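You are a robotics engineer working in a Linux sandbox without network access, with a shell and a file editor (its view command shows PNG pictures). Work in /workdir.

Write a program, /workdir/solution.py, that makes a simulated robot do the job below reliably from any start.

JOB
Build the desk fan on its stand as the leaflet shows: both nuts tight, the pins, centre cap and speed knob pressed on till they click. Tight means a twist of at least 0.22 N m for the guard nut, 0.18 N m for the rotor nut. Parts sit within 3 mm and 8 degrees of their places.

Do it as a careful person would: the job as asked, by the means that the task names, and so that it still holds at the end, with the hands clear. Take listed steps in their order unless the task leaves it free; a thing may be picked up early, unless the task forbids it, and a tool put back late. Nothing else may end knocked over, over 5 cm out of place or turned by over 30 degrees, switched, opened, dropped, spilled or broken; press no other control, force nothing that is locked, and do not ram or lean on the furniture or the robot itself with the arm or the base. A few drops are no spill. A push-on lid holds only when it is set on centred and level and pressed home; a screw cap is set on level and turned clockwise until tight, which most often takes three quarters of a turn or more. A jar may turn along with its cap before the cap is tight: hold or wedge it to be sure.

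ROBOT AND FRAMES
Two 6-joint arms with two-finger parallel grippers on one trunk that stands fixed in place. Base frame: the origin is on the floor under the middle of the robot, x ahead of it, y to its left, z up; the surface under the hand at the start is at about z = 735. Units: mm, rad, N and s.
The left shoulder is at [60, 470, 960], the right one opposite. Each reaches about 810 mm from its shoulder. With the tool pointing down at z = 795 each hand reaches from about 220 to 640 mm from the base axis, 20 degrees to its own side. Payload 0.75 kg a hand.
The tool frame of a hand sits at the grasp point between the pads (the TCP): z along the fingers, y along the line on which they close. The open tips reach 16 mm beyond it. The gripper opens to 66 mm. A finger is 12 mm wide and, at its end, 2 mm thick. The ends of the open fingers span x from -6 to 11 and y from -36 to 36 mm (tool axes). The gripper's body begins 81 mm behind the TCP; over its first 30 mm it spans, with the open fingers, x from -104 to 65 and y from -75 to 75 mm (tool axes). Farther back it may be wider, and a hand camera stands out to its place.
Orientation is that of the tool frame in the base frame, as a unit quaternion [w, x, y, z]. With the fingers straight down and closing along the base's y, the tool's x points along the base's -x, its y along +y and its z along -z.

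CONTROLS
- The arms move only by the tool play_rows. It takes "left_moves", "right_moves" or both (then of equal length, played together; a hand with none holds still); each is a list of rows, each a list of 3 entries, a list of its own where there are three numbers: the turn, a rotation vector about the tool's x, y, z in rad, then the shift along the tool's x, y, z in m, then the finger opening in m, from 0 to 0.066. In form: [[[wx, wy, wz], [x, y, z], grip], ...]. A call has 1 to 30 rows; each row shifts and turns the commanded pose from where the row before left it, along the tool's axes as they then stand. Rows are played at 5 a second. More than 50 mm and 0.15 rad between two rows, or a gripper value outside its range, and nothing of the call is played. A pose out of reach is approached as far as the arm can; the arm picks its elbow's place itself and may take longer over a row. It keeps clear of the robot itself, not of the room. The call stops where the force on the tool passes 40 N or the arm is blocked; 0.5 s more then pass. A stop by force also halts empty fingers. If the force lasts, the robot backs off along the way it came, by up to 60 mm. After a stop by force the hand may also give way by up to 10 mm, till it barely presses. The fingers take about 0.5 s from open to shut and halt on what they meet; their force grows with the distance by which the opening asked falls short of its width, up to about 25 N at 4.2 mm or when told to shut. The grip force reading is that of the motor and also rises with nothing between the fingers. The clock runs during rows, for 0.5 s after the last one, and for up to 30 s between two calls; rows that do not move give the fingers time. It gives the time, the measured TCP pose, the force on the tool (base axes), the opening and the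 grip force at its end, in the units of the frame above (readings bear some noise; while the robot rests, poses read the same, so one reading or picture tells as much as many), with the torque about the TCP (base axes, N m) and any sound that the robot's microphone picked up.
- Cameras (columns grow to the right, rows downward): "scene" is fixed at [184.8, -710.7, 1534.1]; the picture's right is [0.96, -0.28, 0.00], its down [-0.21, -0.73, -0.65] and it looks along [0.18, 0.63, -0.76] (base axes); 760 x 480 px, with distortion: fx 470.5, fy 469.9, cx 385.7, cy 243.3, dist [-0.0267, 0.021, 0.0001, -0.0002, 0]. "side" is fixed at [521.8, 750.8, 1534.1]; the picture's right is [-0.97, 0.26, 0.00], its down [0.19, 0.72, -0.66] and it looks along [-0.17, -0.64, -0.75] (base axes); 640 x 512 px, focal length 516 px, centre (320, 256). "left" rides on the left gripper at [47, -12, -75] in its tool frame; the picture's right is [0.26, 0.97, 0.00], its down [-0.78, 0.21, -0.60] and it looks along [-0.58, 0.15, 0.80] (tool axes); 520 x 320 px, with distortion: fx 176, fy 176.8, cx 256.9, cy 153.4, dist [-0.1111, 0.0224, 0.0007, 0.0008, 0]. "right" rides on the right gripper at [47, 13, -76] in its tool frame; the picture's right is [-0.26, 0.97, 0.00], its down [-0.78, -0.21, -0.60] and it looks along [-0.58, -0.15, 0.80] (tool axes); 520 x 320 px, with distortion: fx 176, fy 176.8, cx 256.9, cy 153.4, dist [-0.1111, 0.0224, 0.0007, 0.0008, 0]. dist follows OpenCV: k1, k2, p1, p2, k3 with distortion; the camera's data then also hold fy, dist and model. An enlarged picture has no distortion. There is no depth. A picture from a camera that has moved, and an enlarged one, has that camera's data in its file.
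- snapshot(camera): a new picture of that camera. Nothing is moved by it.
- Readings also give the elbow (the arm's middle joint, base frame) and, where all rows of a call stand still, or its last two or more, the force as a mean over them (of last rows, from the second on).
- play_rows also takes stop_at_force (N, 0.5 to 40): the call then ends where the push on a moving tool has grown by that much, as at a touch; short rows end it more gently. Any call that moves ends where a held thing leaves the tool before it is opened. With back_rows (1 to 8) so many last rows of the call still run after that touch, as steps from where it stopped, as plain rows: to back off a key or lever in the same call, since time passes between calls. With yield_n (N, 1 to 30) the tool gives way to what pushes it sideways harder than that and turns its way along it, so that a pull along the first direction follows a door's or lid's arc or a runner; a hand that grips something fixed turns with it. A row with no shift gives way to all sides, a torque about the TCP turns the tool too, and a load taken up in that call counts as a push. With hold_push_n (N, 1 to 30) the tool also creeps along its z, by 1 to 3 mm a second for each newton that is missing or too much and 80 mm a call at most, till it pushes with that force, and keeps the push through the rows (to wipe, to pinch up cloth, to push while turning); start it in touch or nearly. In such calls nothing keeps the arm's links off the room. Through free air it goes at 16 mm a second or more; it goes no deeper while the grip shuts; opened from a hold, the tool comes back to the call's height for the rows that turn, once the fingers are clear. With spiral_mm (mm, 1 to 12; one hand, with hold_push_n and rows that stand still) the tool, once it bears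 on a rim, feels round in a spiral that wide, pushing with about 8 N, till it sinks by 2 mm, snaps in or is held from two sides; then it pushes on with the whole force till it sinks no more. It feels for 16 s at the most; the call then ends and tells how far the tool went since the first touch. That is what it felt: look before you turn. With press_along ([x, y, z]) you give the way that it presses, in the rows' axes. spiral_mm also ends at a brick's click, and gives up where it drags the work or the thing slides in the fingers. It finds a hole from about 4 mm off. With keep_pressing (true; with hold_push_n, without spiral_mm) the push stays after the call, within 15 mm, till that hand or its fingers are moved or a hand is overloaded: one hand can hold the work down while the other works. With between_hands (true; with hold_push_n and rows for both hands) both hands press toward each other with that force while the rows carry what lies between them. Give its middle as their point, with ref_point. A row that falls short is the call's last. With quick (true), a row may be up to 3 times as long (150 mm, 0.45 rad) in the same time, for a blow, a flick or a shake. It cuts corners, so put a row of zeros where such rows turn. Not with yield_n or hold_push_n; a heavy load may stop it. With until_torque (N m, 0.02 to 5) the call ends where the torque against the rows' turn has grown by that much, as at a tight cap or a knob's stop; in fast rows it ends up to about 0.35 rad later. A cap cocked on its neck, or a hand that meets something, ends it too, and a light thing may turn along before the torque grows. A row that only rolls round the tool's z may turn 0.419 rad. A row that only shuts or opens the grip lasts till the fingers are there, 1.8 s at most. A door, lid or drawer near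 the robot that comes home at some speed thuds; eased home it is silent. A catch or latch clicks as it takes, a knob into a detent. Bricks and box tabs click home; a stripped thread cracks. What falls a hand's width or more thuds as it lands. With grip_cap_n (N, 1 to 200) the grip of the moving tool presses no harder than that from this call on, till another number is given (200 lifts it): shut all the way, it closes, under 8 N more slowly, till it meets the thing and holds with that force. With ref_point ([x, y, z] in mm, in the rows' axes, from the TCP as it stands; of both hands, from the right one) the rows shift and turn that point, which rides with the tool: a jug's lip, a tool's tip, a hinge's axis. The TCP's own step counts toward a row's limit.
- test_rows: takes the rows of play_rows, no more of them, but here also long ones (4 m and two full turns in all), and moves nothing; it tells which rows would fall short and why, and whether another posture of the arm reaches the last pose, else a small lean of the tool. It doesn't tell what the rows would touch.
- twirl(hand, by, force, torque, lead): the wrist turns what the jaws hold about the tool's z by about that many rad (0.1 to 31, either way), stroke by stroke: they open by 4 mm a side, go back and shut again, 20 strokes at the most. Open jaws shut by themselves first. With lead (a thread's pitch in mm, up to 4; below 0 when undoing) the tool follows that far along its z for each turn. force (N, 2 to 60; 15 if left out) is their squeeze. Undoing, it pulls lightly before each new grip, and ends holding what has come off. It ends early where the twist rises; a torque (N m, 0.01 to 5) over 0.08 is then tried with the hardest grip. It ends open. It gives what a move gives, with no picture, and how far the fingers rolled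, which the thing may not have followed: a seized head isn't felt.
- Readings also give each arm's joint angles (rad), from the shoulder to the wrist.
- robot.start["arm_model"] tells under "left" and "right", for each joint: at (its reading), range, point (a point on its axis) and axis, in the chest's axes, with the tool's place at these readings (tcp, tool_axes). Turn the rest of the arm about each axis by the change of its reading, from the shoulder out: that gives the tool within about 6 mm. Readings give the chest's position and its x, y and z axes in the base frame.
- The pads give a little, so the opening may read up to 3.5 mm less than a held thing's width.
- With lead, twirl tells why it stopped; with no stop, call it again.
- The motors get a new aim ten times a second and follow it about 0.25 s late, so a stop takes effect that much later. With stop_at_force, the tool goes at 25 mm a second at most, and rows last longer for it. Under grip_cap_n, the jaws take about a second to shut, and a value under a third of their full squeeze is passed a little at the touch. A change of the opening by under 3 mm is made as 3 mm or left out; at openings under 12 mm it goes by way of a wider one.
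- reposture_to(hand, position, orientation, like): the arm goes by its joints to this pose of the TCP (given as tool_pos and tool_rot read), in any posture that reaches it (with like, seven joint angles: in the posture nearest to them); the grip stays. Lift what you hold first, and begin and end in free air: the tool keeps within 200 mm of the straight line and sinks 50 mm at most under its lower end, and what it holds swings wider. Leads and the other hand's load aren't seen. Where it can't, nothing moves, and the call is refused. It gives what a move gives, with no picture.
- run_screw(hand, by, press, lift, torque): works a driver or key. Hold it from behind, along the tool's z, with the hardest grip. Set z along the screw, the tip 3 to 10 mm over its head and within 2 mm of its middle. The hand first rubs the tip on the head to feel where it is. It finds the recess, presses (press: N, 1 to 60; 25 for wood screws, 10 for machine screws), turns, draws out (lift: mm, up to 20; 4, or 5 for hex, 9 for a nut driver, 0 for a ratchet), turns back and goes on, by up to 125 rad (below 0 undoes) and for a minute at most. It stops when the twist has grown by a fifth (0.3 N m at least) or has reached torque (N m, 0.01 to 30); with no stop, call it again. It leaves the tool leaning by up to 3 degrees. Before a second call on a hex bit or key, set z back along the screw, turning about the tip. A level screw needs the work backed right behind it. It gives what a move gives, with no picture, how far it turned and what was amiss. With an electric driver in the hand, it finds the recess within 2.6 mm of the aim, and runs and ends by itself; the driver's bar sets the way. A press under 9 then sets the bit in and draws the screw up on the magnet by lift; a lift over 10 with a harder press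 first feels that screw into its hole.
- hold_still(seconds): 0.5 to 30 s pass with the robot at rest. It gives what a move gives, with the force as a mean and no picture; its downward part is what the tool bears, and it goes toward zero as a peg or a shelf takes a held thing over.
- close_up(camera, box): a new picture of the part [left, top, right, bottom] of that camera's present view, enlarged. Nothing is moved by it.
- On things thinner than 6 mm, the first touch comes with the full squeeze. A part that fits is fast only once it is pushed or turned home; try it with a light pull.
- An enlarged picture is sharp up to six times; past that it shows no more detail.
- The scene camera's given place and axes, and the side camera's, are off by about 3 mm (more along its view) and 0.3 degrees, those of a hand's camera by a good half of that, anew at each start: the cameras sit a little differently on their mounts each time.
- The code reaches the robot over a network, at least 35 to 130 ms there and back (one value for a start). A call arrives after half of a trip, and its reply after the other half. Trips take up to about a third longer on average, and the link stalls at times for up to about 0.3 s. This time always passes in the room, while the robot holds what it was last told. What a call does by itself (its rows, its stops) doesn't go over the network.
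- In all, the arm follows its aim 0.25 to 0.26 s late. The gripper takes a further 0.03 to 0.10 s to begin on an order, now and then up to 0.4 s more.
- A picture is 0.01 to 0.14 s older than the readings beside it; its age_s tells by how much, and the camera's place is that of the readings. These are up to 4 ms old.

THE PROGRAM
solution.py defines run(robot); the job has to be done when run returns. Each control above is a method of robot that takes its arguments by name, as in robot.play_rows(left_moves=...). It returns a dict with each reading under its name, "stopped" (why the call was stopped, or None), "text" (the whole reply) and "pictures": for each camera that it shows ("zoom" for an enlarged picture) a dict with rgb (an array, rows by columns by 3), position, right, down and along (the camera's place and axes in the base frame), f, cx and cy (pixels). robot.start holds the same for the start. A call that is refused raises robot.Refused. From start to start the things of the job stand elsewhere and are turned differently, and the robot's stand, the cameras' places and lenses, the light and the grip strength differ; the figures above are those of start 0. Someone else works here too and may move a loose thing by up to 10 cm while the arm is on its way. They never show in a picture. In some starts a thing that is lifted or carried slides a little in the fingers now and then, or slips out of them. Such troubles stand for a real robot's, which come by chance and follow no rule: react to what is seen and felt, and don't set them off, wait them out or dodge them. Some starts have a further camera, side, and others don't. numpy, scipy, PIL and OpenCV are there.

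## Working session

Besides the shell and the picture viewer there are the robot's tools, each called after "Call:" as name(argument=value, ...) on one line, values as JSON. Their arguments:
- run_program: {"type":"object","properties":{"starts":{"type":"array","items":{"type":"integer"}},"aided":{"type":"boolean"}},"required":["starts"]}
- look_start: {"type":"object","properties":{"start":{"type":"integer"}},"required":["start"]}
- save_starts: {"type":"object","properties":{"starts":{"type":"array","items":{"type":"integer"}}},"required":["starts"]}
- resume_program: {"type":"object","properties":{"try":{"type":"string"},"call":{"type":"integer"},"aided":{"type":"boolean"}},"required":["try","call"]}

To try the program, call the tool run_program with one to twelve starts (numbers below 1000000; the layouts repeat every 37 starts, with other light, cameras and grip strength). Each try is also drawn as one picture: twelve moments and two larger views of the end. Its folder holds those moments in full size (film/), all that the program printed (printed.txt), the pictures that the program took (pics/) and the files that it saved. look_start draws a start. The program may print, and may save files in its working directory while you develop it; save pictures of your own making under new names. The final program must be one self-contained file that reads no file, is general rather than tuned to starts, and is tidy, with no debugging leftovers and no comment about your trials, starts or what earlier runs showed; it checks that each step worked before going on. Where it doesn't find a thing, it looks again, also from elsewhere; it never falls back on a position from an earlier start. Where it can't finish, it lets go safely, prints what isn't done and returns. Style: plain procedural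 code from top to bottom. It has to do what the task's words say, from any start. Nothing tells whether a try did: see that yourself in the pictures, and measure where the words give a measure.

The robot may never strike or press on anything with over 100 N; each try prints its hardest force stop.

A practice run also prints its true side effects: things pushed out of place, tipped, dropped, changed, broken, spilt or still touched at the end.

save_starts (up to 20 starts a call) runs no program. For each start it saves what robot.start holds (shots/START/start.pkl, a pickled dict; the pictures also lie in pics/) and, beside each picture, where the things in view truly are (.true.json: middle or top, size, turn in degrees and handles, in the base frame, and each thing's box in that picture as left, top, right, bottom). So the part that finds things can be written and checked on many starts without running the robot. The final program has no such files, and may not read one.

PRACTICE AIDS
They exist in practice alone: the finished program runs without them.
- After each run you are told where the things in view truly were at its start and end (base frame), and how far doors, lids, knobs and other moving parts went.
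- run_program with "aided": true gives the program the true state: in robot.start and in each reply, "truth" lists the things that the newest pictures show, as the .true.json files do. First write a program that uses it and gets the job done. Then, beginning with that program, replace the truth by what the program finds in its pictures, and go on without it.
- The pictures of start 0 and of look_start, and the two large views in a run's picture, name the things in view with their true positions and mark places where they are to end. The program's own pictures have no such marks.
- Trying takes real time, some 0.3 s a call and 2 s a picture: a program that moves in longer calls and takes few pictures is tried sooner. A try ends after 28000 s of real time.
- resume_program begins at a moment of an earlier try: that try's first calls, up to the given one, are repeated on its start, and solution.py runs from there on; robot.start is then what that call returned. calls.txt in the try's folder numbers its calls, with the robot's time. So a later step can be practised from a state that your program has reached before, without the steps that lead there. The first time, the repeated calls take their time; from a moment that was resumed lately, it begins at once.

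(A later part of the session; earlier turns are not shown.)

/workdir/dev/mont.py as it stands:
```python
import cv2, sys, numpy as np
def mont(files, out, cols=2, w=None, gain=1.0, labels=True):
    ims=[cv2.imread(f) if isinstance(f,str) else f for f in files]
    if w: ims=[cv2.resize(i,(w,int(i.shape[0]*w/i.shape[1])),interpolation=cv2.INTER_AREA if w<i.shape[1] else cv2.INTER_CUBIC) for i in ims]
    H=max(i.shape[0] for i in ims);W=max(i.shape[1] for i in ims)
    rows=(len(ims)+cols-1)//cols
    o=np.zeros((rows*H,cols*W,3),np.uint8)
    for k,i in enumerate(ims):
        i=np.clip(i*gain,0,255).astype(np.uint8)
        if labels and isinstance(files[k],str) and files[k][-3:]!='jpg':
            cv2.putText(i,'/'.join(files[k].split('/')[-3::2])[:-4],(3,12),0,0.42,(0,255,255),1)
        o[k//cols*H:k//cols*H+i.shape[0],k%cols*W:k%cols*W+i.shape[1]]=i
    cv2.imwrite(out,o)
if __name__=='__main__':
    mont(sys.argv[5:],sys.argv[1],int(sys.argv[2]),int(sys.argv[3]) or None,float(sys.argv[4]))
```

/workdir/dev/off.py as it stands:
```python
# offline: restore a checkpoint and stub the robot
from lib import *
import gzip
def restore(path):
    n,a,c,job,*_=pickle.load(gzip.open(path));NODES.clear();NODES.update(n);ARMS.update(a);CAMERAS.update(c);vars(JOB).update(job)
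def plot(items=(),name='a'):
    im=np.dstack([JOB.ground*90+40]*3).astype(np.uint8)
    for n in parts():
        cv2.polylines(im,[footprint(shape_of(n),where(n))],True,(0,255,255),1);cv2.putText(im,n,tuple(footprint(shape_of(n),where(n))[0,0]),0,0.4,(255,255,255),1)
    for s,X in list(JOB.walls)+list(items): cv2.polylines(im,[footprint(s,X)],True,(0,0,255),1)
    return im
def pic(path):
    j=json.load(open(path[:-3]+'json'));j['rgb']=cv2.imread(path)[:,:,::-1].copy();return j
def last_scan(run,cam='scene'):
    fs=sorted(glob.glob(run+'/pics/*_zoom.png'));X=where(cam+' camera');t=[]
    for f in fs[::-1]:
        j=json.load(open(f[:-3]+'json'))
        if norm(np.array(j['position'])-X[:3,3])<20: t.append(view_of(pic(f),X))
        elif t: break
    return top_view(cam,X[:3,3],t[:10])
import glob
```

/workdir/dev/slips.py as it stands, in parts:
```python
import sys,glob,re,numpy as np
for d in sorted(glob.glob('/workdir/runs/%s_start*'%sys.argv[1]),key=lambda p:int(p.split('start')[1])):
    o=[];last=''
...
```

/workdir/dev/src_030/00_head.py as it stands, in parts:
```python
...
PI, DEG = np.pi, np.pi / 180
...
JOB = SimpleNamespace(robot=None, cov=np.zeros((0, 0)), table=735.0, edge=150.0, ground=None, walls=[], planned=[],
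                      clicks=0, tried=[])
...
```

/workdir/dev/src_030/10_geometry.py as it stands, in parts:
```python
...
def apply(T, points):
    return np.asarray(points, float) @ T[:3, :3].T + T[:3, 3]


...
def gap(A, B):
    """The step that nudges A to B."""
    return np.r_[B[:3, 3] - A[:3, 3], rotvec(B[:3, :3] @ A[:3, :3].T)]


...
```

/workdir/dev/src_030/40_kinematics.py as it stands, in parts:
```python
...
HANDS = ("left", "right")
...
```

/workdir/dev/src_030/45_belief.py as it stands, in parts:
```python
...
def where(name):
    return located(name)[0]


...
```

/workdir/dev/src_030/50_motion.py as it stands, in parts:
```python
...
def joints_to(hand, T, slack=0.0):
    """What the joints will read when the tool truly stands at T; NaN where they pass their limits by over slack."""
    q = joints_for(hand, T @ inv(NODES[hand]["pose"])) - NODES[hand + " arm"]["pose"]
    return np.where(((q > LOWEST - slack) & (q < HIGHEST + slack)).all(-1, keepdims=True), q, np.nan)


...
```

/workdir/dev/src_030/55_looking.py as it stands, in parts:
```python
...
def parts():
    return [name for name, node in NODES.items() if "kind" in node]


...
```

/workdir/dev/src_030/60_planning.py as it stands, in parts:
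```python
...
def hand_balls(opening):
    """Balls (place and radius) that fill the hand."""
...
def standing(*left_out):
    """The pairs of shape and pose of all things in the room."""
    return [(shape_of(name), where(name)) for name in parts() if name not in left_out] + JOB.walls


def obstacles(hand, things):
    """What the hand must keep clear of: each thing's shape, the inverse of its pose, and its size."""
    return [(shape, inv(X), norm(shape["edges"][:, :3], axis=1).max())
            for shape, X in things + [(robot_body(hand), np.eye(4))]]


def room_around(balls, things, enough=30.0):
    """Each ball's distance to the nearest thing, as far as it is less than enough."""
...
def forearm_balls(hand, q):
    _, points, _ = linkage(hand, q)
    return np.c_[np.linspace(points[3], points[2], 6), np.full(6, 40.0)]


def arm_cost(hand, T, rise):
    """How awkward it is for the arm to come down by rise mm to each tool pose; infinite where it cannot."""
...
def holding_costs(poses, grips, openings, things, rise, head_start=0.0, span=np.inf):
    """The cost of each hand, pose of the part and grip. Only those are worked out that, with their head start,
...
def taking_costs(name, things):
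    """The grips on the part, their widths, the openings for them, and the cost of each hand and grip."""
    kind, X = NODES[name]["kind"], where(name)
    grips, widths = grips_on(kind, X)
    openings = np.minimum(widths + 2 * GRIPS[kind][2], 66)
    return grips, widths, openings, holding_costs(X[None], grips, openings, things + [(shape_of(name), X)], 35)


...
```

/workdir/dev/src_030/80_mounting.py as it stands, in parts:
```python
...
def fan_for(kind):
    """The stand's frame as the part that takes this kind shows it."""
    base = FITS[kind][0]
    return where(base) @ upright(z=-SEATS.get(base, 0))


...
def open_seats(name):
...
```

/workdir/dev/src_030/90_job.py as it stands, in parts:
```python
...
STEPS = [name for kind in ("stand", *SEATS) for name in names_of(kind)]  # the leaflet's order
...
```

```bash
cd /workdir/dev && export OMP_NUM_THREADS=1 && cat lib.py | head -20; grep -E "SITE|SLID" ../runs/031_start80/log.txt; cat > /tmp/a.py <<'E'
import sys;sys.path.insert(0,'/workdir/dev')
from off import *
import warnings;warnings.simplefilter('ignore')
restore('/workdir/runs/031_start80/ck_pin_3.pkl.gz')
name='pin 4';print(where(name).round(1),where('stand').round(2))
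others=standing(name)
grips,widths,openings,taking=taking_costs(name,others)
print('taking',taking.min(1),np.isfinite(taking).sum(1))
goals=fan_for('pin')@open_seats(name)
askew=np.arcsin(np.minimum(abs(grips[:,2,1]),1));barred=np.where(askew>0.1,np.inf,0)
for h in HANDS:
    c=arm_cost(h,goals[:,None]@grips,35.5)+barred;print(h,np.isfinite(c).sum(),c.min())
putting=holding_costs(goals,grips,widths+8,others,35.5,barred,6)+barred
print(putting.min((1,2)))
cv2.imwrite('/workdir/view/a.png',plot()[:,100:1250])
E
python /tmp/a.py
```

```text
import glob as _g, sys as _s
_s.path.insert(0,'/workdir/dev')
for _f in sorted(_g.glob('/workdir/dev/src/*.py')): exec(compile(open(_f).read(),_f,'exec'))
import pickle, json, time
from mont import mont
np.set_printoptions(precision=2,suppress=True,linewidth=200)
def draw(view, items, screen=None, scale=1, gain=1.2, text=None):
    im=np.clip(view['rgb'][:,:,::-1]*gain,0,255).astype(np.uint8)
    if scale!=1: im=cv2.resize(im,None,fx=scale,fy=scale,interpolation=cv2.INTER_CUBIC)
    im=np.ascontiguousarray(im)
    for k,(shape,X) in enumerate(items):
        m=sample(shape,X,view,screen,4.0,1500)
        if not len(m['w']): continue
        uv,n,J=imaged(m,X,view);off,cl=nearest_edges(view,uv,n,2.5)
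        for p,ok in zip((uv+0.5)*scale-0.5,(cl>0.5)&(abs(off)<1.3)):
            cv2.circle(im,tuple(int(v) for v in np.round(p*16)),10,((0,255,0),(255,255,0),(0,255,255))[k%3] if ok else (0,0,255),-1,cv2.LINE_AA,4)
    if text: cv2.putText(im,text,(3,14),0,0.45,(0,255,255),1)
    return im
def say(*a): print(*a)
def seen(*a): pass
  38.0 c64 SITE [513.35 -17.37] -176 -> [402.  60.] 180 cost [24.9  inf 24.9] [1.15]
  59.2 c101 SITE [513.16 -17.44] -176 -> [402.  60.] 180 cost [24.89   inf 24.89] [1.15]
 156.0 c165 SLID [-9.1   9.51 -0.15 -0.    0.   -0.02]
[[   0.     0.6   -0.8  484.4]
 [   0.    -0.8   -0.6 -334.4]
 [  -1.    -0.    -0.   741.4]
 [   0.     0.     0.     1. ]] [[ -0.91   0.42   0.   393.35]
 [ -0.42  -0.91  -0.    71.22]
 [  0.    -0.     1.   735.19]
 [  0.     0.     0.     1.  ]]
taking [[ inf  inf  inf  inf  inf  inf  inf  inf  inf  inf  inf  inf  inf  inf  inf  inf  inf  inf  inf  inf  inf  inf  inf  inf  inf  inf  inf  inf  inf  inf  inf  inf  inf  inf  inf  inf  inf  inf  inf
   inf  inf  inf  inf  inf  inf  inf  inf  inf  inf  inf  inf  inf  inf  inf  inf  inf  inf  inf  inf  inf  inf  inf  inf  inf  inf  inf  inf  inf  inf  inf  inf  inf  inf  inf  inf  inf  inf  inf
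   inf  inf  inf  inf  inf  inf  inf  inf  inf  inf  inf  inf  inf  inf  inf  inf  inf  inf  inf  inf  inf  inf  inf  inf  inf  inf  inf  inf  inf  inf  inf  inf  inf  inf  inf  inf  inf  inf  inf
   inf  inf  inf  inf  inf  inf  inf  inf  inf  inf  inf  inf  inf  inf  inf  inf  inf  inf  inf  inf  inf  inf  inf  inf  inf  inf  inf  inf  inf  inf  inf  inf  inf  inf  inf  inf  inf  inf  inf
   inf  inf  inf  inf]
 [0.81 0.5  0.22 0.07 0.03 0.2  1.21 2.27 3.68 9.41 4.87 2.73 1.43 2.16 2.83 3.4  3.84 4.26 4.57  inf 2.59 1.76 1.8  1.99 2.33 2.6  3.11 4.09 4.54 4.71 2.41 2.47 2.16 2.19 3.43 4.36 5.13 5.9  6.57
   inf 1.83 1.72 1.76 1.95 2.28 3.01 4.34  inf  inf  inf  inf  inf  inf  inf  inf  inf  inf  inf  inf  inf 3.84 1.22 0.33 0.21 0.19 0.26 0.42 0.71 1.03 1.47 0.87 0.56 0.29 0.16 0.13 0.2  0.37 0.85
  2.57 7.03 1.13 0.48 0.2  0.06 0.01 0.24 1.38  inf  inf  inf  inf  inf  inf  inf  inf  inf  inf  inf  inf  inf 0.83 0.52 0.25 0.11 0.07 0.14 0.67 1.33 2.82 7.03 4.1  1.75 0.77 0.27 0.24 0.79 1.57
  2.22 2.66 3.19 0.85 0.54 0.27 0.13 0.09 0.16 0.48 1.07 2.58 7.08 3.86 1.48 0.53 0.25 0.22 0.29 0.44 0.8  1.26 1.69 3.83 1.2  0.31 0.18 0.15 0.22 0.39 0.69 1.01 1.47 0.88 0.58 0.32 0.19 0.16 0.23
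  0.4  0.87 2.58 4.37]] [[0 0 0 0 0 0 0 0 0 0 0 0 0 0 0 0 0 0 0 0 0 0 0 0 0 0 0 0 0 0 0 0 0 0 0 0 0 0 0 0 0 0 0 0 0 0 0 0 0 0 0 0 0 0 0 0 0 0 0 0 0 0 0 0 0 0 0 0 0 0 0 0 0 0 0 0 0 0 0 0 0 0 0 0 0 0 0 0 0 0 0 0 0 0 0 0 0 0
  0 0 0 0 0 0 0 0 0 0 0 0 0 0 0 0 0 0 0 0 0 0 0 0 0 0 0 0 0 0 0 0 0 0 0 0 0 0 0 0 0 0 0 0 0 0 0 0 0 0 0 0 0 0 0 0 0 0 0 0 0 0]
 [1 1 1 1 1 1 1 1 1 1 1 1 1 1 1 1 1 1 1 0 1 1 1 1 1 1 1 1 1 1 1 1 1 1 1 1 1 1 1 0 1 1 1 1 1 1 1 0 0 0 0 0 0 0 0 0 0 0 0 0 1 1 1 1 1 1 1 1 1 1 1 1 1 1 1 1 1 1 1 1 1 1 1 1 1 1 1 0 0 0 0 0 0 0 0 0 0 0
  0 0 1 1 1 1 1 1 1 1 1 1 1 1 1 1 1 1 1 1 1 1 1 1 1 1 1 1 1 1 1 1 1 1 1 1 1 1 1 1 1 1 1 1 1 1 1 1 1 1 1 1 1 1 1 1 1 1 1 1 1 1]]
left 437 1.4050136378757814
right 312 1.4389698582706922
[inf inf]
```

```bash
cd /workdir/dev && export OMP_NUM_THREADS=1 && cat > /tmp/a.py <<'E'
import sys;sys.path.insert(0,'/workdir/dev')
from off import *
import warnings;warnings.simplefilter('ignore')
restore('/workdir/runs/031_start80/ck_pin_3.pkl.gz')
name='pin 4'
others=standing(name)
grips,widths,openings,taking=taking_costs(name,others)
goals=fan_for('pin')@open_seats(name)
askew=np.arcsin(np.minimum(abs(grips[:,2,1]),1));barred=np.where(askew>0.1,np.inf,0)
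print(goals[0][:3,3],goals[-1][:3,3],len(goals))
for h in HANDS:
    c=arm_cost(h,goals[:,None]@grips,35.5)+barred
    th=obstacles(h,others);names=[n for n in parts() if n!=name]+['wall']*len(JOB.walls)+['body']
    res=[]
    for p,g in zip(*np.where(np.isfinite(c))):
        T=goals[p]@grips[g]
        balls=hand_balls(widths[g]+8);wanted=np.clip(2+0.12*(15-balls[:,2]),2,14);b0=balls.copy()
        balls[:,:3]=apply(T,balls[:,:3])
        swept=np.concatenate([balls+(0,0,z,0) for z in np.linspace(0,35,4)])
        r=np.array([room_around(swept,[t]).reshape(4,-1).min(0) for t in th])
        sh=r/wanted;least=np.where(wanted<7,0.2,0.5);m=(sh-least)
        k,b=np.unravel_index(m.argmin(),m.shape)
        f=room_around(forearm_balls(h,joints_to(h,T)),th).min()
        res.append((m.min(),c[p,g],p,g,names[k],b0[b],r[k,b],f,np.arccos(-T[2,2])/DEG,np.arctan2(T[1,2],T[0,2])/DEG))
    for x in sorted(res,key=lambda x:-x[0])[:8]: print(h,*[np.round(v,1) if not isinstance(v,str) else v for v in x])
E
python /tmp/a.py
```

```text
[486.94  38.08 880.66] [486.94  38.08 880.66] 24
left -1.1 3.4 4 29 front guard [-17.  -24.5 -42.   10. ] -5.7 30.0 45.3 29.5
left -1.1 1.8 20 49 front guard [-17.   24.5 -42.   10. ] -5.7 30.0 45.4 -68.5
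left -1.2 3.4 19 52 front guard [ 16. -60. -97.  17.] -10.3 30.0 72.4 -83.4
left -1.3 3.3 4 30 front guard [  1.5  20.5 -22.    7. ] -6.8 30.0 54.3 29.5
left -1.3 2.5 20 50 front guard [ 16.  -24.5 -42.   10. ] -6.7 30.0 54.4 -68.5
left -1.3 1.6 17 49 front guard [ 0.  11.5 15.   1. ] -2.1 30.0 45.4 -113.4
left -1.3 3.3 18 29 front guard [ 0.  11.5 15.   1. ] -2.1 30.0 45.4 -120.4
left -1.3 1.4 18 9 front guard [ 0.  11.5 15.   1. ] -2.1 30.0 45.4 -109.4
right -0.4 3.8 9 29 front guard [  0.  -11.5  15.    1. ] -0.4 30.0 45.3 104.6
right -0.5 6.5 8 47 front guard [  0.  -11.5  15.    1. ] -0.5 30.0 62.3 111.6
right -0.5 2.8 9 30 front guard [ 3.8 11.5 15.   1. ] -0.6 30.0 54.3 104.6
right -0.5 6.8 8 51 front guard [ 3.8 11.5 15.   1. ] -0.7 30.0 62.3 111.6
right -0.7 2.7 9 28 front guard [  0.  -11.5  15.    1. ] -0.9 30.0 54.3 104.6
right -0.7 2.2 8 10 front guard [ 7.5 11.5 15.   1. ] -0.9 30.0 54.3 100.5
right -0.7 2.4 8 9 front guard [  0.  -11.5  15.    1. ] -1.0 30.0 45.3 100.5
right -0.7 6.8 8 52 front guard [ 7.5 11.5 15.   1. ] -1.0 30.0 72.3 111.6
```

View /workdir/view/a.png

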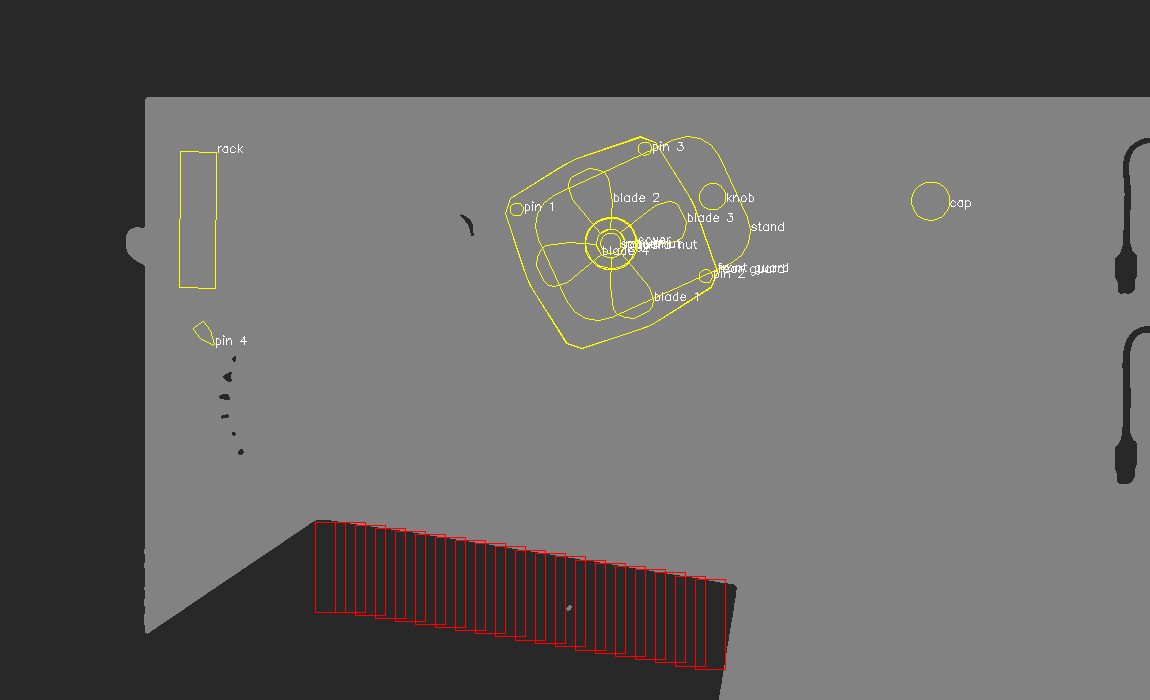

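```bash
cd /workdir/dev && export OMP_NUM_THREADS=1 && cat > drift.py <<'E'
import sys;sys.path.insert(0,'/workdir/dev')
from off import *
import os
for d in sorted(glob.glob('/workdir/runs/%s_start*'%sys.argv[1]),key=lambda p:int(p.split('start')[1])):
    last=None;out=[]
    for s in STEPS:
        f=d+'/ck_%s.pkl.gz'%s.replace(' ','_')
        if not os.path.exists(f): break
        restore(f);X=where('stand')
        if last is not None:
            g=gap(last,X)
            if norm(g[:2])>4 or abs(g[5])>2*DEG: out.append('%s(%.0f,%.0f,%.0f°)'%(s,g[0],g[1],g[5]/DEG))
        last=X
    print(d.split('start')[1],' '.join(out))
E
python drift.py 031; grep -E "=====|NUT|stroke|twist|regrip|spiral|pushed" ../runs/031_start80/log.txt | awk '/===== guard nut/,/===== spacer/' | cut -c1-170
```

```text
8 guard nut(-7,3,-3°) rotor nut(-6,2,-2°)
11 guard nut(-5,-10,4°) rotor nut(1,-3,-2°)
13 knob(-2,1,2°) guard nut(-3,3,-3°)
15 guard nut(-9,4,-6°) hub(-6,4,-2°)
16 guard nut(-7,10,-9°)
47 
49 guard nut(-7,-10,-5°) blade 3(-2,-14,-2°) rotor nut(-4,3,-0°)
51 guard nut(-3,2,-3°) rotor nut(0,-5,-4°)
54 guard nut(-5,10,-5°)
78 guard nut(1,-10,5°) cover(-8,8,-4°) rotor nut(-5,5,-3°) pin 3(-10,6,-10°)
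79 guard nut(-10,2,-7°) rotor nut(37,-1,28°)
80 guard nut(-8,15,25°) blade 3(-3,3,-0°) rotor nut(-6,2,-2°)
 250.8 c277 ===== guard nut
 282.8 c318 pushed guard nut rel [ -0.01   0.77 106.03] [ -0.2  -0.1 105. ]
 286.6 c323 stroke 2.84 False
 292.5 c335 NUT guard nut rel [ -0.02   0.25 106.03] [  0.2   0.1 -52.9] stand rel [412.26  49.04 735.28] [   0.1   -0.  -178.8]
 296.3 c336 regrip [ 0.11  0.54 -1.57] 47.6
 301.3 c338 stroke 2.84 False
 306.9 c350 NUT guard nut rel [ -0.02   0.24 104.76] [  0.2  -0.  -19. ] stand rel [408.87  48.24 735.29] [ -0.1   0.  179.2]
 312.5 c353 regrip [-0.47  0.71 -0.45] 47.2
 317.4 c355 stroke 2.84 False
 324.1 c367 NUT guard nut rel [ -0.1    0.22 103.53] [ 0.2  0.1 14.9] stand rel [409.53  47.03 735.29] [ -0.1   0.  178.8]
 334.5 c376 regrip [-0.67 -0.32 -1.59] 47.6
 339.5 c378 stroke 2.83 False
 345.2 c390 NUT guard nut rel [ -0.12   0.23 102.33] [ 0.3  0.  49.9] stand rel [409.17  47.56 735.29] [ -0.1   0.  177.5]
 351.6 c394 regrip [ 0.76 -0.98  0.15] 47.6
 356.5 c396 stroke 2.83 False
 362.9 c408 NUT guard nut rel [ -0.04   0.14 101.11] [ 0.1  0.  84.7] stand rel [408.63  47.62 735.29] [ -0.1   0.  176.9]
 369.5 c412 regrip [ 0.44 -0.83  0.13] 48.0
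 374.4 c414 stroke 2.84 False
 380.9 c426 NUT guard nut rel [ 0.03  0.11 99.79] [  0.    0.  118.5] stand rel [406.45  49.44 735.3 ] [ -0.1   0.  176.4]
 386.3 c429 regrip [-0.51  0.8  -1.24] 48.4
 403.1 c432 stroke 2.84 False
 408.8 c444 NUT guard nut rel [-0.04  0.14 98.59] [  0.3   0.1 152.1] stand rel [405.34  49.44 735.3 ] [ -0.1   0.  175.5]
 415.2 c448 regrip [0.42 0.43 0.9 ] 47.6
 423.9 c450 stroke -0.64 True
 427.8 c466 NUT guard nut rel [ 0.29  0.14 98.25] [-0.2 -0.5 26.9] stand rel [403.59  66.11 735.12] [   0.    -0.  -153.6]
 438.5 c472 regrip [-0.15  0.49 -0.48] 46.0
 441.6 c474 twist -0.12 97.0
 442.8 c475 twist 0.11 96.8
 443.9 c476 twist 0.23 96.7
 445.1 c477 twist 0.27 96.6
 446.2 c478 twist 0.31 96.5
 447.5 c479 twist 0.32 96.4
 448.6 c480 twist 0.42 96.3
 452.9 c492 ===== spacer
```

```bash
cd /workdir && awk '/ c44[4-9] /,/ c473 /' runs/031_start80/log.txt | cut -c1-150 | head -40; sed -n '446,455p' runs/031_start80/calls.txt | cut -c1-260; echo; awk '/===== rotor nut/,/TROUBLE/' runs/031_start79/log.txt | grep -v "  see" | tail -12 | cut -c1-170
```

```text
 408.8 c444   see 217 side guard nut m0.95 n130 s0  [ 0.4 -2.   1.5] [-0.2  0.2 -1.1]
 408.8 c444 NUT guard nut rel [-0.04  0.14 98.59] [  0.3   0.1 152.1] stand rel [405.34  49.44 735.3 ] [ -0.1   0.  175.5]
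 415.2 c448 regrip [0.42 0.43 0.9 ] 47.6
 423.9 c450   < play_rows stopped in row 24 (left hand): the torque grew by the amount asked; the commanded pose is now the measured one []
 423.9 c450 stroke -0.64 True
 427.8 c454   see 218 left stand m0.53 n286 s11 BAD [-1.8 16.5  0.1] [ 0.   0.  -3.4]
 427.8 c455   see 219 scene stand m0.65 n497 s6 BAD [-1.2 14.5 -1.6] [-0.2 -0.  31. ]
 427.8 c456   see 220 side stand m0.41 n489 s16 BAD [-0.8 12.4  2.5] [-0.1 -0.1 11.3]
 427.8 c457 SEARCH stand scene 0.7811879263829289 714.1200796014921 [-1.85 17.2   0.51  0.    0.    0.55]
 427.8 c458   see 221 left stand m0.80 n284 s1  [-0.7 -0.1  0.1] [ 0.2  0.2 -2.4]
 427.8 c459   see 222 scene stand m0.76 n387 s17  [ 0.7 -1.3 -1.2] [-0.1 -0.1  1.9]
 427.8 c460   see 223 side stand m0.80 n472 s1  [-0.1  0.9 -0.3] [0.  0.  0.1]
 427.8 c461   see 224 left rear guard m0.83 n608 s5  [-0.1  0.2 -0. ] [-0.1 -0.  -0.6]
 427.8 c462   see 225 left guard nut m0.90 n201 s33  [4.6 3.  3.3] [ 0.6 -2.8  5. ]
 427.8 c463   see 226 scene rear guard m0.89 n716 s21  [-0.1  1.5  1.5] [0.1 0.  0.9]
 427.8 c464   see 227 scene guard nut m0.79 n153 s2  [-0.   1.4  1.4] [ 0.4 -0.5 -0.9]
 427.8 c465   see 228 side rear guard m0.88 n727 s10  [ 0.4 -1.4  1.1] [-0.1 -0.1  0.6]
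 427.8 c466   see 229 side guard nut m0.95 n115 s1  [-0.1  0.3  0. ] [ 0.1 -0.4  1.4]
 427.8 c466 NUT guard nut rel [ 0.29  0.14 98.25] [-0.2 -0.5 26.9] stand rel [403.59  66.11 735.12] [   0.    -0.  -153.6]
 438.5 c472 regrip [-0.15  0.49 -0.48] 46.0
 441.6 c474 twist -0.12 97.0
 442.8 c475 twist 0.11 96.8
 443.9 c476 twist 0.23 96.7
 445.1 c477 twist 0.27 96.6
 446.2 c478 twist 0.31 96.5
 447.5 c479 twist 0.32 96.4
 448.6 c480 twist 0.42 96.3
 452.9 c484   see 230 scene stand m0.77 n375 s3  [-0.4 -2.7 -2. ] [-0.2 -0.1 -0.1]
 452.9 c485   see 231 side stand m0.82 n519 s2  [-0.3  1.3 -0.9] [ 0.1 -0.  -0.2]
 452.9 c486   see 232 left stand m0.77 n315 s3  [0.4 0.3 0.1] [0.2 0.1 0.4]
 452.9 c487   see 233 scene rear guard m0.87 n709 s5  [-0.2  1.4  1.3] [ 0.  -0.   0.4]
 452.9 c488   see 234 side rear guard m0.91 n703 s2  [ 0.3 -1.3  0.9] [-0.1 -0.1  0.2]
 452.9 c489   see 235 left rear guard m0.86 n498 s14  [-0.   0.6 -0.5] [-0.1 -0.1  0.8]
 452.9 c490   see 236 left guard nut m0.86 n169 s0  [0.3 0.1 1.8] [-0.3 -0.7  0.1]
 452.9 c491   see 237 scene guard nut m0.82 n154 s1  [-0.5  2.1  1.7] [0.6 0.2 0.9]
 452.9 c492   see 238 side guard nut m0.95 n128 s1  [ 0.3 -1.4  1.2] [-0.1 -0.  -0.7]
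 452.9 c492 DONE guard nut rel [ 0.16  0.21 98.19] [ 0.2  0.  17.1] [ 0.27 -0.11  0.16] [True, True, True]
 452.9 c492 CHECKPOINT guard nut real 874
 452.9 c492 ===== spacer
 452.9 c492 PLAN spacer left cost 0.68 True [403.  66. 846.] tilt [15. 15.]
446 413.1 s play_rows
447 413.8 s play_rows
448 415.2 s play_rows
449 416.1 s play_rows
450 423.9 s play_rows
451 424.8 s play_rows
452 426.0 s play_rows
453 427.8 s play_rows
454 427.9 s close_up
455 428.2 s close_up

 943.1 c1094 NUT rotor nut rel [  0.1   -0.05 157.23] [ 0.1 -0.4 97.8] stand rel [326.58  26.86 735.04] [ -0.1  -0.1 176.1]
 951.1 c1100 regrip [-0.28 -0.37  1.17] 25.4
 956.2 c1102 stroke 2.84 False
 962.1 c1114 NUT rotor nut rel [  0.1   -0.08 156.1 ] [  0.   -0.6 132.1] stand rel [326.41  27.58 735.04] [ -0.1  -0.1 176. ]
 966.6 c1115 regrip [-0.31 -0.43  0.38] 26.4
 971.7 c1117 stroke 2.83 False
 977.6 c1129 NUT rotor nut rel [  0.03  -0.04 154.98] [  0.2  -0.9 166.7] stand rel [324.47  29.07 735.04] [ -0.1  -0.1 175.3]
 983.4 c1132 regrip [-0.12 -1.29  0.37] 26.4
 999.6 c1135 stroke 2.85 False
1006.3 c1142 SEARCH stand scene 0.8557102039065833 701.4181965228413 [35.74 -4.73 -0.22  0.   -0.    0.5 ]
1006.3 c1151 NUT rotor nut rel [  0.07   0.52 154.34] [   0.4    1.3 -159.6] stand rel [360.56  24.72 735.01] [   0.     0.  -155.9]
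1006.3 c1151 TROUBLE the left hand is far from where it should be
```

```bash
cd /workdir && ls runs/031_start79 runs/031_start79/film | head -40 | tr '\n' ' '; grep -E " c11(29|3[0-9]|4[0-2]) " runs/031_start79/log.txt | cut -c1-130; sed -n '1130,1140p' runs/031_start79/calls.txt
```

```text
runs/031_start79: calls.txt ck_blade_1.pkl.gz ck_blade_2.pkl.gz ck_blade_3.pkl.gz ck_blade_4.pkl.gz ck_cap.pkl.gz ck_cover.pkl.gz ck_front_guard.pkl.gz ck_guard_nut.pkl.gz ck_hub.pkl.gz ck_knob.pkl.gz ck_pin_1.pkl.gz ck_pin_2.pkl.gz ck_pin_3.pkl.gz ck_pin_4.pkl.gz ck_rear_guard.pkl.gz ck_rotor_nut.pkl.gz ck_spacer.pkl.gz ck_stand.pkl.gz ck_survey.pkl.gz film film.png log.txt pics printed.txt solution.py state.pkl v001.jpg v002.jpg v003.jpg v004.jpg v005.jpg v006.jpg v007.jpg v008.jpg v009.jpg v010.jpg v011.jpg v012.jpg  977.6 c1129   see 647 side rotor nut m0.83 n15 s0 BAD [-0.1 -0.1  0.2] [0.  0.1 0.9]
 977.6 c1129 NUT rotor nut rel [  0.03  -0.04 154.98] [  0.2  -0.9 166.7] stand rel [324.47  29.07 735.04] [ -0.1  -0.1 175.3]
 983.4 c1132 regrip [-0.12 -1.29  0.37] 26.4
 999.6 c1135 stroke 2.85 False
1006.3 c1139   see 648 left stand m0.22 n110 s8 BAD [-5.4 -8.7 -0.7] [ 0.   0.2 -8.9]
1006.3 c1140   see 649 scene stand m0.20 n288 s0 BAD [-0.2  0.6 -0.6] [-0.  -0.   0.2]
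1006.3 c1141   see 650 side stand m0.00 n0 s0 BAD [0. 0. 0.] [0. 0. 0.]
1006.3 c1142 SEARCH stand scene 0.8557102039065833 701.4181965228413 [35.74 -4.73 -0.22  0.   -0.    0.5 ]
1130 981.1 s play_rows
1131 982.0 s play_rows
1132 983.4 s play_rows
1133 984.4 s play_rows
1134 993.5 s play_rows
1135 999.6 s play_rows
1136 1000.8 s play_rows
1137 1002.9 s play_rows
1138 1006.3 s play_rows
1139 1006.4 s close_up
1140 1006.7 s close_up
```

```bash
cd /workdir && grep -E " c11(4[3-9]|5[0-9]) " runs/031_start79/log.txt | cut -c1-130 | head -12; python dev/mont.py view/a.png 3 420 1.0 runs/031_start79/v639.jpg runs/031_start79/v648.jpg runs/031_start79/v649.jpg runs/031_start80/v209.jpg runs/031_start80/v218.jpg runs/031_start80/v225.jpg
```

```text
1006.3 c1143   see 651 left stand m0.85 n107 s0  [-0.4  0.4 -0.4] [ 0.1 -0.1 -1.3]
1006.3 c1144   see 652 scene stand m0.85 n315 s4  [0.8 0.2 0.3] [ 0.1 -0.   0.7]
1006.3 c1145   see 653 side stand m0.82 n39 s2  [-0.6 -1.   1.2] [0.1 0.1 0. ]
1006.3 c1146   see 654 left rear guard m0.94 n431 s4  [-0.3 -0.  -0.3] [ 0.  -0.1  0.5]
1006.3 c1147   see 655 left rotor nut m0.89 n42 s2  [-0.1  0.6  3.4] [ 0.1 -0.7 -0.7]
1006.3 c1148   see 656 scene rear guard m0.92 n728 s14  [ 0.1 -0.4  0.3] [ 0.1 -0.   0.8]
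1006.3 c1149   see 657 scene rotor nut m0.97 n62 s2  [-0.4 -0.9  2. ] [0.4 0.5 1.4]
1006.3 c1150   see 658 side rear guard m0.94 n413 s6  [-0.3 -0.3  0.4] [ 0.  -0.1  0.5]
1006.3 c1151   see 659 side rotor nut m0.96 n15 s0 BAD [ 1.   1.2 -1.6] [0.3 0.  0.2]
1006.3 c1151 NUT rotor nut rel [  0.07   0.52 154.34] [   0.4    1.3 -159.6] stand rel [360.56  24.72 735.01] [   0.     0.  -155.
1006.3 c1151 TROUBLE the left hand is far from where it should be
1025.6 c1158   see 660 scene stand m0.82 n299 s8  [ 3.1  0.4 -0.2] [0.1 0.  0.7]
```

View /workdir/view/a.png

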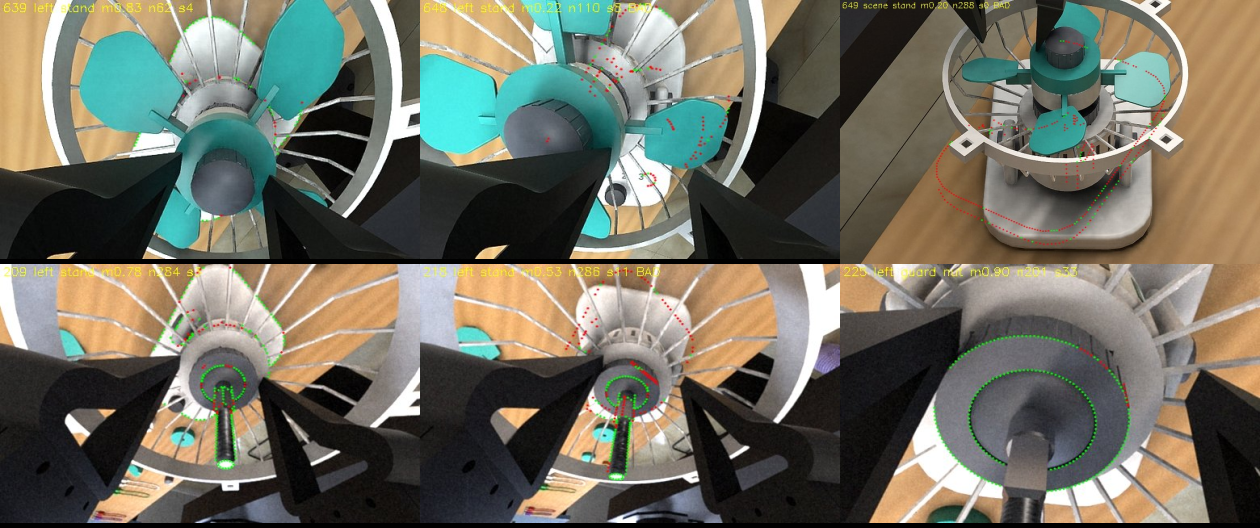

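```bash
cd /workdir && for d in runs/031_start*; do echo -n "$(basename $d | cut -c10-) "; awk '/===== (guard|rotor) nut/{printf " | %s:",$4} / stroke /{if($5=="True") printf " S(%s)",$4} / twist /{printf " %s",$4} / DONE (guard|rotor) nut/{printf " z=%s",$0~/x/?"":""}' $d/log.txt | sed 's/z=//g'; echo; done; for d in runs/031_start*; do grep -E "DONE (guard|rotor) nut" $d/log.txt | sed 's/.*rel \[//; s/\].*//' | awk '{printf "%s ",$3}'; done
```

```text
11  | guard: S(-1.07) -0.06 -0.02 -0.02 -0.09 -0.0 0.11 0.17 0.19 0.29 0.35 0.35 0.4  | rotor: S(-2.16) 0.09 0.08 0.07 0.08 0.08 0.1 0.15 0.14 0.18 0.19 0.15 0.19 0.07 0.2 0.22 0.21 0.23 0.21 0.24 0.25 S(-2.81) 0.26 0.29 0.31 0.33 0.33 0.37 
13  | guard: S(-1.73) 0.16 0.27 0.29 0.4  | rotor: S(-2.1) 0.13 0.21 0.16 0.21 0.27 0.24 0.29 0.35 
15  | guard: S(-1.79) 0.08 0.11 0.1 0.16 0.13 0.01 0.33 0.42  | rotor: S(-2.05) 0.19 0.24 0.19 0.21 0.24 0.27 0.24 0.31 0.33 0.34 
16  | guard: S(-0.79) 0.31 0.36 0.45  | rotor: S(-1.93) 0.11 0.07 0.17 0.15 0.18 0.22 0.19 0.16 0.25 0.26 0.23 0.25 0.22 0.26 0.26 0.17 0.16 0.17 0.07 0.14 S(-2.82) 0.14 0.2 0.2 0.22 0.25 0.24 0.26 0.3 0.27 0.33 0.35 
47  | guard: S(-1.9) -0.04 0.04 0.23 0.27 0.33 0.48  | rotor: S(-0.77) 0.05 0.01 0.14 0.18 0.18 0.17 0.21 0.24 0.22 0.24 0.28 0.3 0.27 0.23 0.31 0.3 0.36 
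49  | guard: S(-0.76) 0.33 0.39  | rotor: S(2.31) 0.17 0.19 0.18 0.26 0.23 0.14 0.13 0.12 0.15 0.08 0.08 -0.0 -0.16 -0.01 0.03 0.18 0.19 0.31 0.34 0.3 S(-2.68) 0.21 0.18 0.28 0.35 
51  | guard: S(-1.87) 0.19 0.33 0.38 0.43  | rotor: S(-1.94) 0.13 0.22 0.24 0.28 0.27 0.24 0.3 0.33 0.39 
54  | guard: S(-1.05) 0.11 -0.09 0.0 0.01 0.15 0.05 0.11 0.23 0.33 0.47  | rotor: S(-2.09) 0.12 0.14 0.06 0.1 0.17 -0.01 0.06 0.14 0.17 0.17 0.24 0.21 0.24 0.22 0.28 0.33 0.28 0.31 0.34 
78  | guard: S(0.28) 0.23 0.28 0.37 0.45  | rotor: S(-2.29) 0.12 0.15 0.14 0.13 0.16 0.15 0.17 0.18 0.17 0.19 0.21 0.17 0.22 0.22 0.21 0.21 0.23 0.24 0.28 0.31 S(-2.82) 0.07 0.09 0.05 -0.09 0.01 0.01 0.07 0.07 0.16 0.12 0.21 0.2 0.27 0.37 
79  | guard: S(-0.8) 0.17 0.26 0.33 0.4  | rotor: S(1.58) 0.14 0.1 0.08 0.12 0.13 0.11 -0.08 0.13 0.23 0.2 0.19 0.21 0.24 0.27 0.26 0.26 0.25 0.29 0.29 0.25 S(-2.83) 0.19 0.3 0.29 0.34 0.35 
8  | guard: S(-1.57) 0.17 0.21 0.37 0.38 0.47  | rotor: S(-1.7) 0.18 0.22 0.22 0.22 0.26 0.29 0.31 0.26 0.3 0.29 0.32 0.37 
80  | guard: S(-0.64) -0.12 0.11 0.23 0.27 0.31 0.32 0.42  | rotor: S(-2.09) 0.13 0.15 0.13 0.14 0.11 0.16 0.12 0.09 0.1 -0.01 0.0 0.03 0.11 0.13 0.18 0.23 0.3 0.22 0.26 0.3 S(-2.82) 0.25 0.34 0.34 0.3 0.36 
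98.3 153.77 97.92 153.74 98.08 153.56 98.12 153.73 98.2 153.96 98.14 153.87 98.18 154. 98.65 154.04 98.18 153.55 98.22 153.86 98.53 153.79 98.19 153.78 
```

```bash
cd /workdir && for d in runs/031_start*; do echo -n "$(basename $d | cut -c10-) "; awk '/===== (guard|rotor) nut/{printf " | %s:",$4} / regrip /{printf " %s",$NF}' $d/log.txt; echo; done; RUN=031 dev/S 78 "===== cover" 22; RUN=031 dev/S 78 "===== pin 3" 60
```

```text
11  | guard: 46.3 47.6 47.2 47.7 47.5 45.4 47.5 47.7 | rotor: 26.3 26.2 26.5 26.9 26.7 25.6 26.5 26.3 26.3 25.8
13  | guard: 47.1 48.3 48.6 48.9 48.3 45.3 47.4 48.9 | rotor: 27.0 26.4 25.8 26.1 26.7 27.0 26.7 25.8
15  | guard: 45.6 47.7 48.4 48.4 48.7 48.7 46.2 47.7 | rotor: 26.0 26.7 27.0 26.4 26.4 26.4 27.0 26.4
16  | guard: 46.8 46.3 46.8 47.1 47.1 46.5 46.8 47.8 | rotor: 26.0 26.5 26.8 26.8 25.7 25.7 26.8 26.8 25.2 25.5
47  | guard: 48.3 45.3 47.7 48.0 48.6 48.9 46.8 46.2 | rotor: 25.8 26.7 27.0 26.1 25.8 26.1 26.7 25.5
49  | guard: 46.8 46.8 47.2 47.2 47.6 48.0 47.2 48.4 | rotor: 26.1 26.1 26.1 26.1 26.1 26.5 25.7 26.9 26.1 25.4
51  | guard: 47.5 48.2 48.7 48.4 45.9 46.6 48.2 48.9 | rotor: 26.7 26.5 25.6 26.0 26.6 26.9 26.3 26.2
54  | guard: 47.6 47.5 47.7 47.6 47.5 48.0 48.2 48.6 | rotor: 26.1 25.9 26.6 26.8 25.9 25.9 26.7 26.6
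78  | guard: 46.8 45.8 47.6 47.2 47.2 46.8 45.2 45.2 | rotor: 25.6 26.0 26.4 26.8 26.8 25.6 25.6 26.0 26.8 26.8
79  | guard: 47.2 47.9 47.5 47.2 47.2 47.5 46.9 48.2 | rotor: 26.7 27.1 25.7 25.4 26.4 26.4 25.7 26.7 26.1
8  | guard: 47.3 46.9 48.2 48.8 48.6 46.0 47.1 48.2 | rotor: 26.3 26.8 26.9 25.5 25.6 26.7 26.8 25.5
80  | guard: 47.6 47.2 47.6 47.6 48.0 48.4 47.6 46.0 | rotor: 25.7 26.5 26.9 26.5 26.1 26.1 26.9 26.9 26.5 25.7
===== cover
PLAN cover left cost 1.18 True [341.  -6. 874.] tilt [28. 28.]
grip cover 51.4 [ 0.72  0.56 -0.05]
lined up True cover rel [ -0.19  -0.24 169.95] [ -0.1   0.2 -59.9]
pushed cover rel [  0.12   0.31 159.66] [ -0.1  -0.2 -60.4]
load cover rel [  0.43   0.05 159.82] [ -0.1  -0.2 -60.4] [ 0.43 20.62  0.24]
lined up False cover rel [  1.66  -0.25 156.74] [  0.7  -1.4 -59.7]
pushed cover rel [ -5.12   1.12 154.38] [ -0.2   0.5 -60.4]
bear 4 [-5.9 11.  15.1] [ 0.77 -1.13 -1.22]
  < play_rows None ['the left tool went since the first touch: [0.5, 0.3, -7.8]']
spiral cover rel [ -4.14   1.43 145.58] [  0.6  -0.2 -60.1]
load cover rel [ -6.77  -0.87 149.34] [ 21.5 -23.7 -55.6] [ 6.83 10.14 30.72]
TROUBLE out of the left arm's reach
GONE [] MISSING []
PLAN cover left cost 1.02 True [333.   3. 874.] tilt [28. 28.]
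grip cover 51.2 [-2.47  2.58 -1.51]
lined up False cover rel [ -0.14  -0.87 167.95] [   0.2   -0.1 -105.2]
pushed cover rel [ -0.73  -0.05 164.59] [   0.1    0.4 -105. ]
bear 4 [-0.3  0.6  2.3] [-1.83  2.66 -4.12]
load cover rel [  2.5    0.67 160.3 ] [   0.8    0.  -105.1] [ 2.59 21.1   0.71]
lined up True cover rel [  0.44  -0.15 156.83] [   0.5   -0.3 -105. ]
pushed cover rel [ -0.67   0.21 150.43] [  -0.4    0.3 -104.7]
===== pin 3
PLAN pin 3 right cost 9.71 True [237.  49. 881.] tilt [30. 63.] SEARCH pin 3 right 0.8436356461943662 68.0 [-1.29  0.61 -1.79  0.    0.    0.  ]
grip pin 3 11.0 [-1.1  -1.18 -0.36]
lined up True pin 3 rel [ 67.    74.58 161.83] [ -0.   -0.1 -87.5]
pushed pin 3 rel [ 69.33  72.52 158.13] [  0.1  -0.8 -86.9]
bear 4 [ 0.3 -5.5  9.7] [-0.09 -0.14 -0.34]
  < play_rows stopped in row 5 (right hand): it sank and
bears again, or is held from two sides; the commanded pose is now the measured one ['the right tool 
spiral pin 3 rel [ 66.8   73.9  151.23] [  0.7  -0.8 -87.6]
load pin 3 rel [ 66.2   74.03 150.85] [ -0.   -1.1 -87.8] [0.54 5.3  0.99]
down pin 3 rel [ 66.9   74.07 150.8 ] [ -0.9  -0.1 -87. ]
bear 7 [ 2.   2.2 12.2] [-0.73 -0.75 -1.26]
DONE pin 3 rel [ 66.04  74.45 150.53] [  0.4   0.8 -87.1] [0.66 4.96 0.81] [True, True, True]
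PLAN press right cost 0.14 15.000000000000018
down [-0.21  0.7   1.57]
bear 7 [ 1.4  4.3 12.6] [-0.67 -1.41 -0.32]
bear 11 [-0.2  1.8 16.4] [-0.45 -2.67 -0.93]
bear 15 [ 1.5  4.2 22.4] [ 0.46 -5.47 -2.19]
DONE pin 3 rel [ 66.75  74.22 149.56] [  1.5  -0.9 -87.8] [0.1  3.99 1.48] [True, True, True]
PLAN press right cost 0.14 15.000000000000018
down [0.89 1.01 1.42]
bear 7 [-3.5 -7.3  9.8] [-0.8  -1.39 -0.54]
bear 11 [ 0.4  1.1 18. ] [-0.2  -1.96 -0.89]
bear 15 [-4.  -8.5 19.5] [ 0.59 -4.4  -1.47]
DONE pin 3 rel [ 66.71  74.23 148.78] [  1.8   0.  -90.2] [0.1  3.21 1.54] [True, True, True]
TROUBLE the pin 3 did not click
GONE [] MISSING []
PLAN pin 3 left cost 0.13 True [237.  48. 881.] tilt [2. 0.]
grip pin 3 11.2 [-0.17  0.26  0.02] SEARCH stand scene 0.3252555547011402 678.3434039414319 [-23.91 -49.94   0.08   0.01  -0.01   0.99] SEARCH stand side 0.4168072314200888 662.5933007171782
lined up True pin 3 rel [ 66.26  73.9  162.17] [ -0.6   0.3 -87. ]
pushed pin 3 rel [ 66.89  74.4  157.2 ] [ -0.3   0.2 -87.2]
bear 4 [ 1.5 -4.6 11.3] [0. 0. 0.]
  < play_rows None ['the left tool went since the first touch: [-0.3, -0.4, -0.8]']
spiral pin 3 rel [ 69.31  83.15 156.04] [  0.6  -0.6 -87.3]
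load pin 3 rel [ 66.98  82.28 156.24] [  5.8  -0.5 -86.6] [10.28 10.67  5.22]
lined up True pin 3 rel [ 73.58  75.05 161.99] [  0.2  -0.  -90.1]
pushed pin 3 rel [ 72.07  73.5  157.58] [ -0.5   0.  -90.3]
bear 4 [-1.4  1.6  7.5] [ 0.04 -0.01  0.  ]
  < play_rows None ['the left tool went since the first touch: [0.6, -1.0, -1.9]']
spiral pin 3 rel [ 71.94  73.83 155.61] [ -0.2  -0.4 -89.8]
load pin 3 rel [ 74.77  73.32 156.15] [ 17.6  -0.7 -91.2] [ 3.57 10.57 15.69]
lined up False pin 3 rel [ 69.66  73.97 162.82] [  0.   -0.1 -88. ]
pushed pin 3 rel [ 68.05  72.01 154.67] [ -0.3  -0.2 -87.2]
load pin 3 rel [ 67.34  72.08 154.58] [ -0.8  -0.4 -86.8] [2.96 9.   0.87]
down pin 3 rel [ 67.25  71.93 149.79] [ -0.5  -0.  -87.1]
bear 7 [ 0.6 -0.7 11.6] [-0.09  0.15 -0.7 ]
DONE pin 3 rel [ 66.85  73.88 150.64] [  0.9   0.3 -85.7] [1.05 5.07 0.76] [True, True, True]
PLAN press left cost 0.01 0.0
down [-1.58 -1.07  0.3 ]
bear 7 [-2.3  2.7 10.6] [-0.49 -0.12 -0.09]
bear 11 [-2.3 -0.2 15.5] [-1.74 -0.5  -0.37]
bear 15 [-0.4  0.4 17.9] [-2.89 -0.87 -1.35]
  < play_rows None ['heard: snap']
bear 19 [ 1.  -3.4 19.9] [-3.46 -1.23 -4.82]
DONE pin 3 rel [ 66.68  74.64 145.39] [ -2.6   0.9 -86.3] [ 0.31 -0.18  2.6 ] [True, True, True]
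===== pin 4
PLAN pin 4 right cost 9.40 False [526.  35. 741.] tilt [36. 36.]
grip pin 4 11.6 [-1.99  0.02  1.09]
PLAN pin 4 left cost 4.25 True [373.  97. 881.] tilt [37. 55.]
grip pin 4 11.0 [0.38 0.05 0.53]
```

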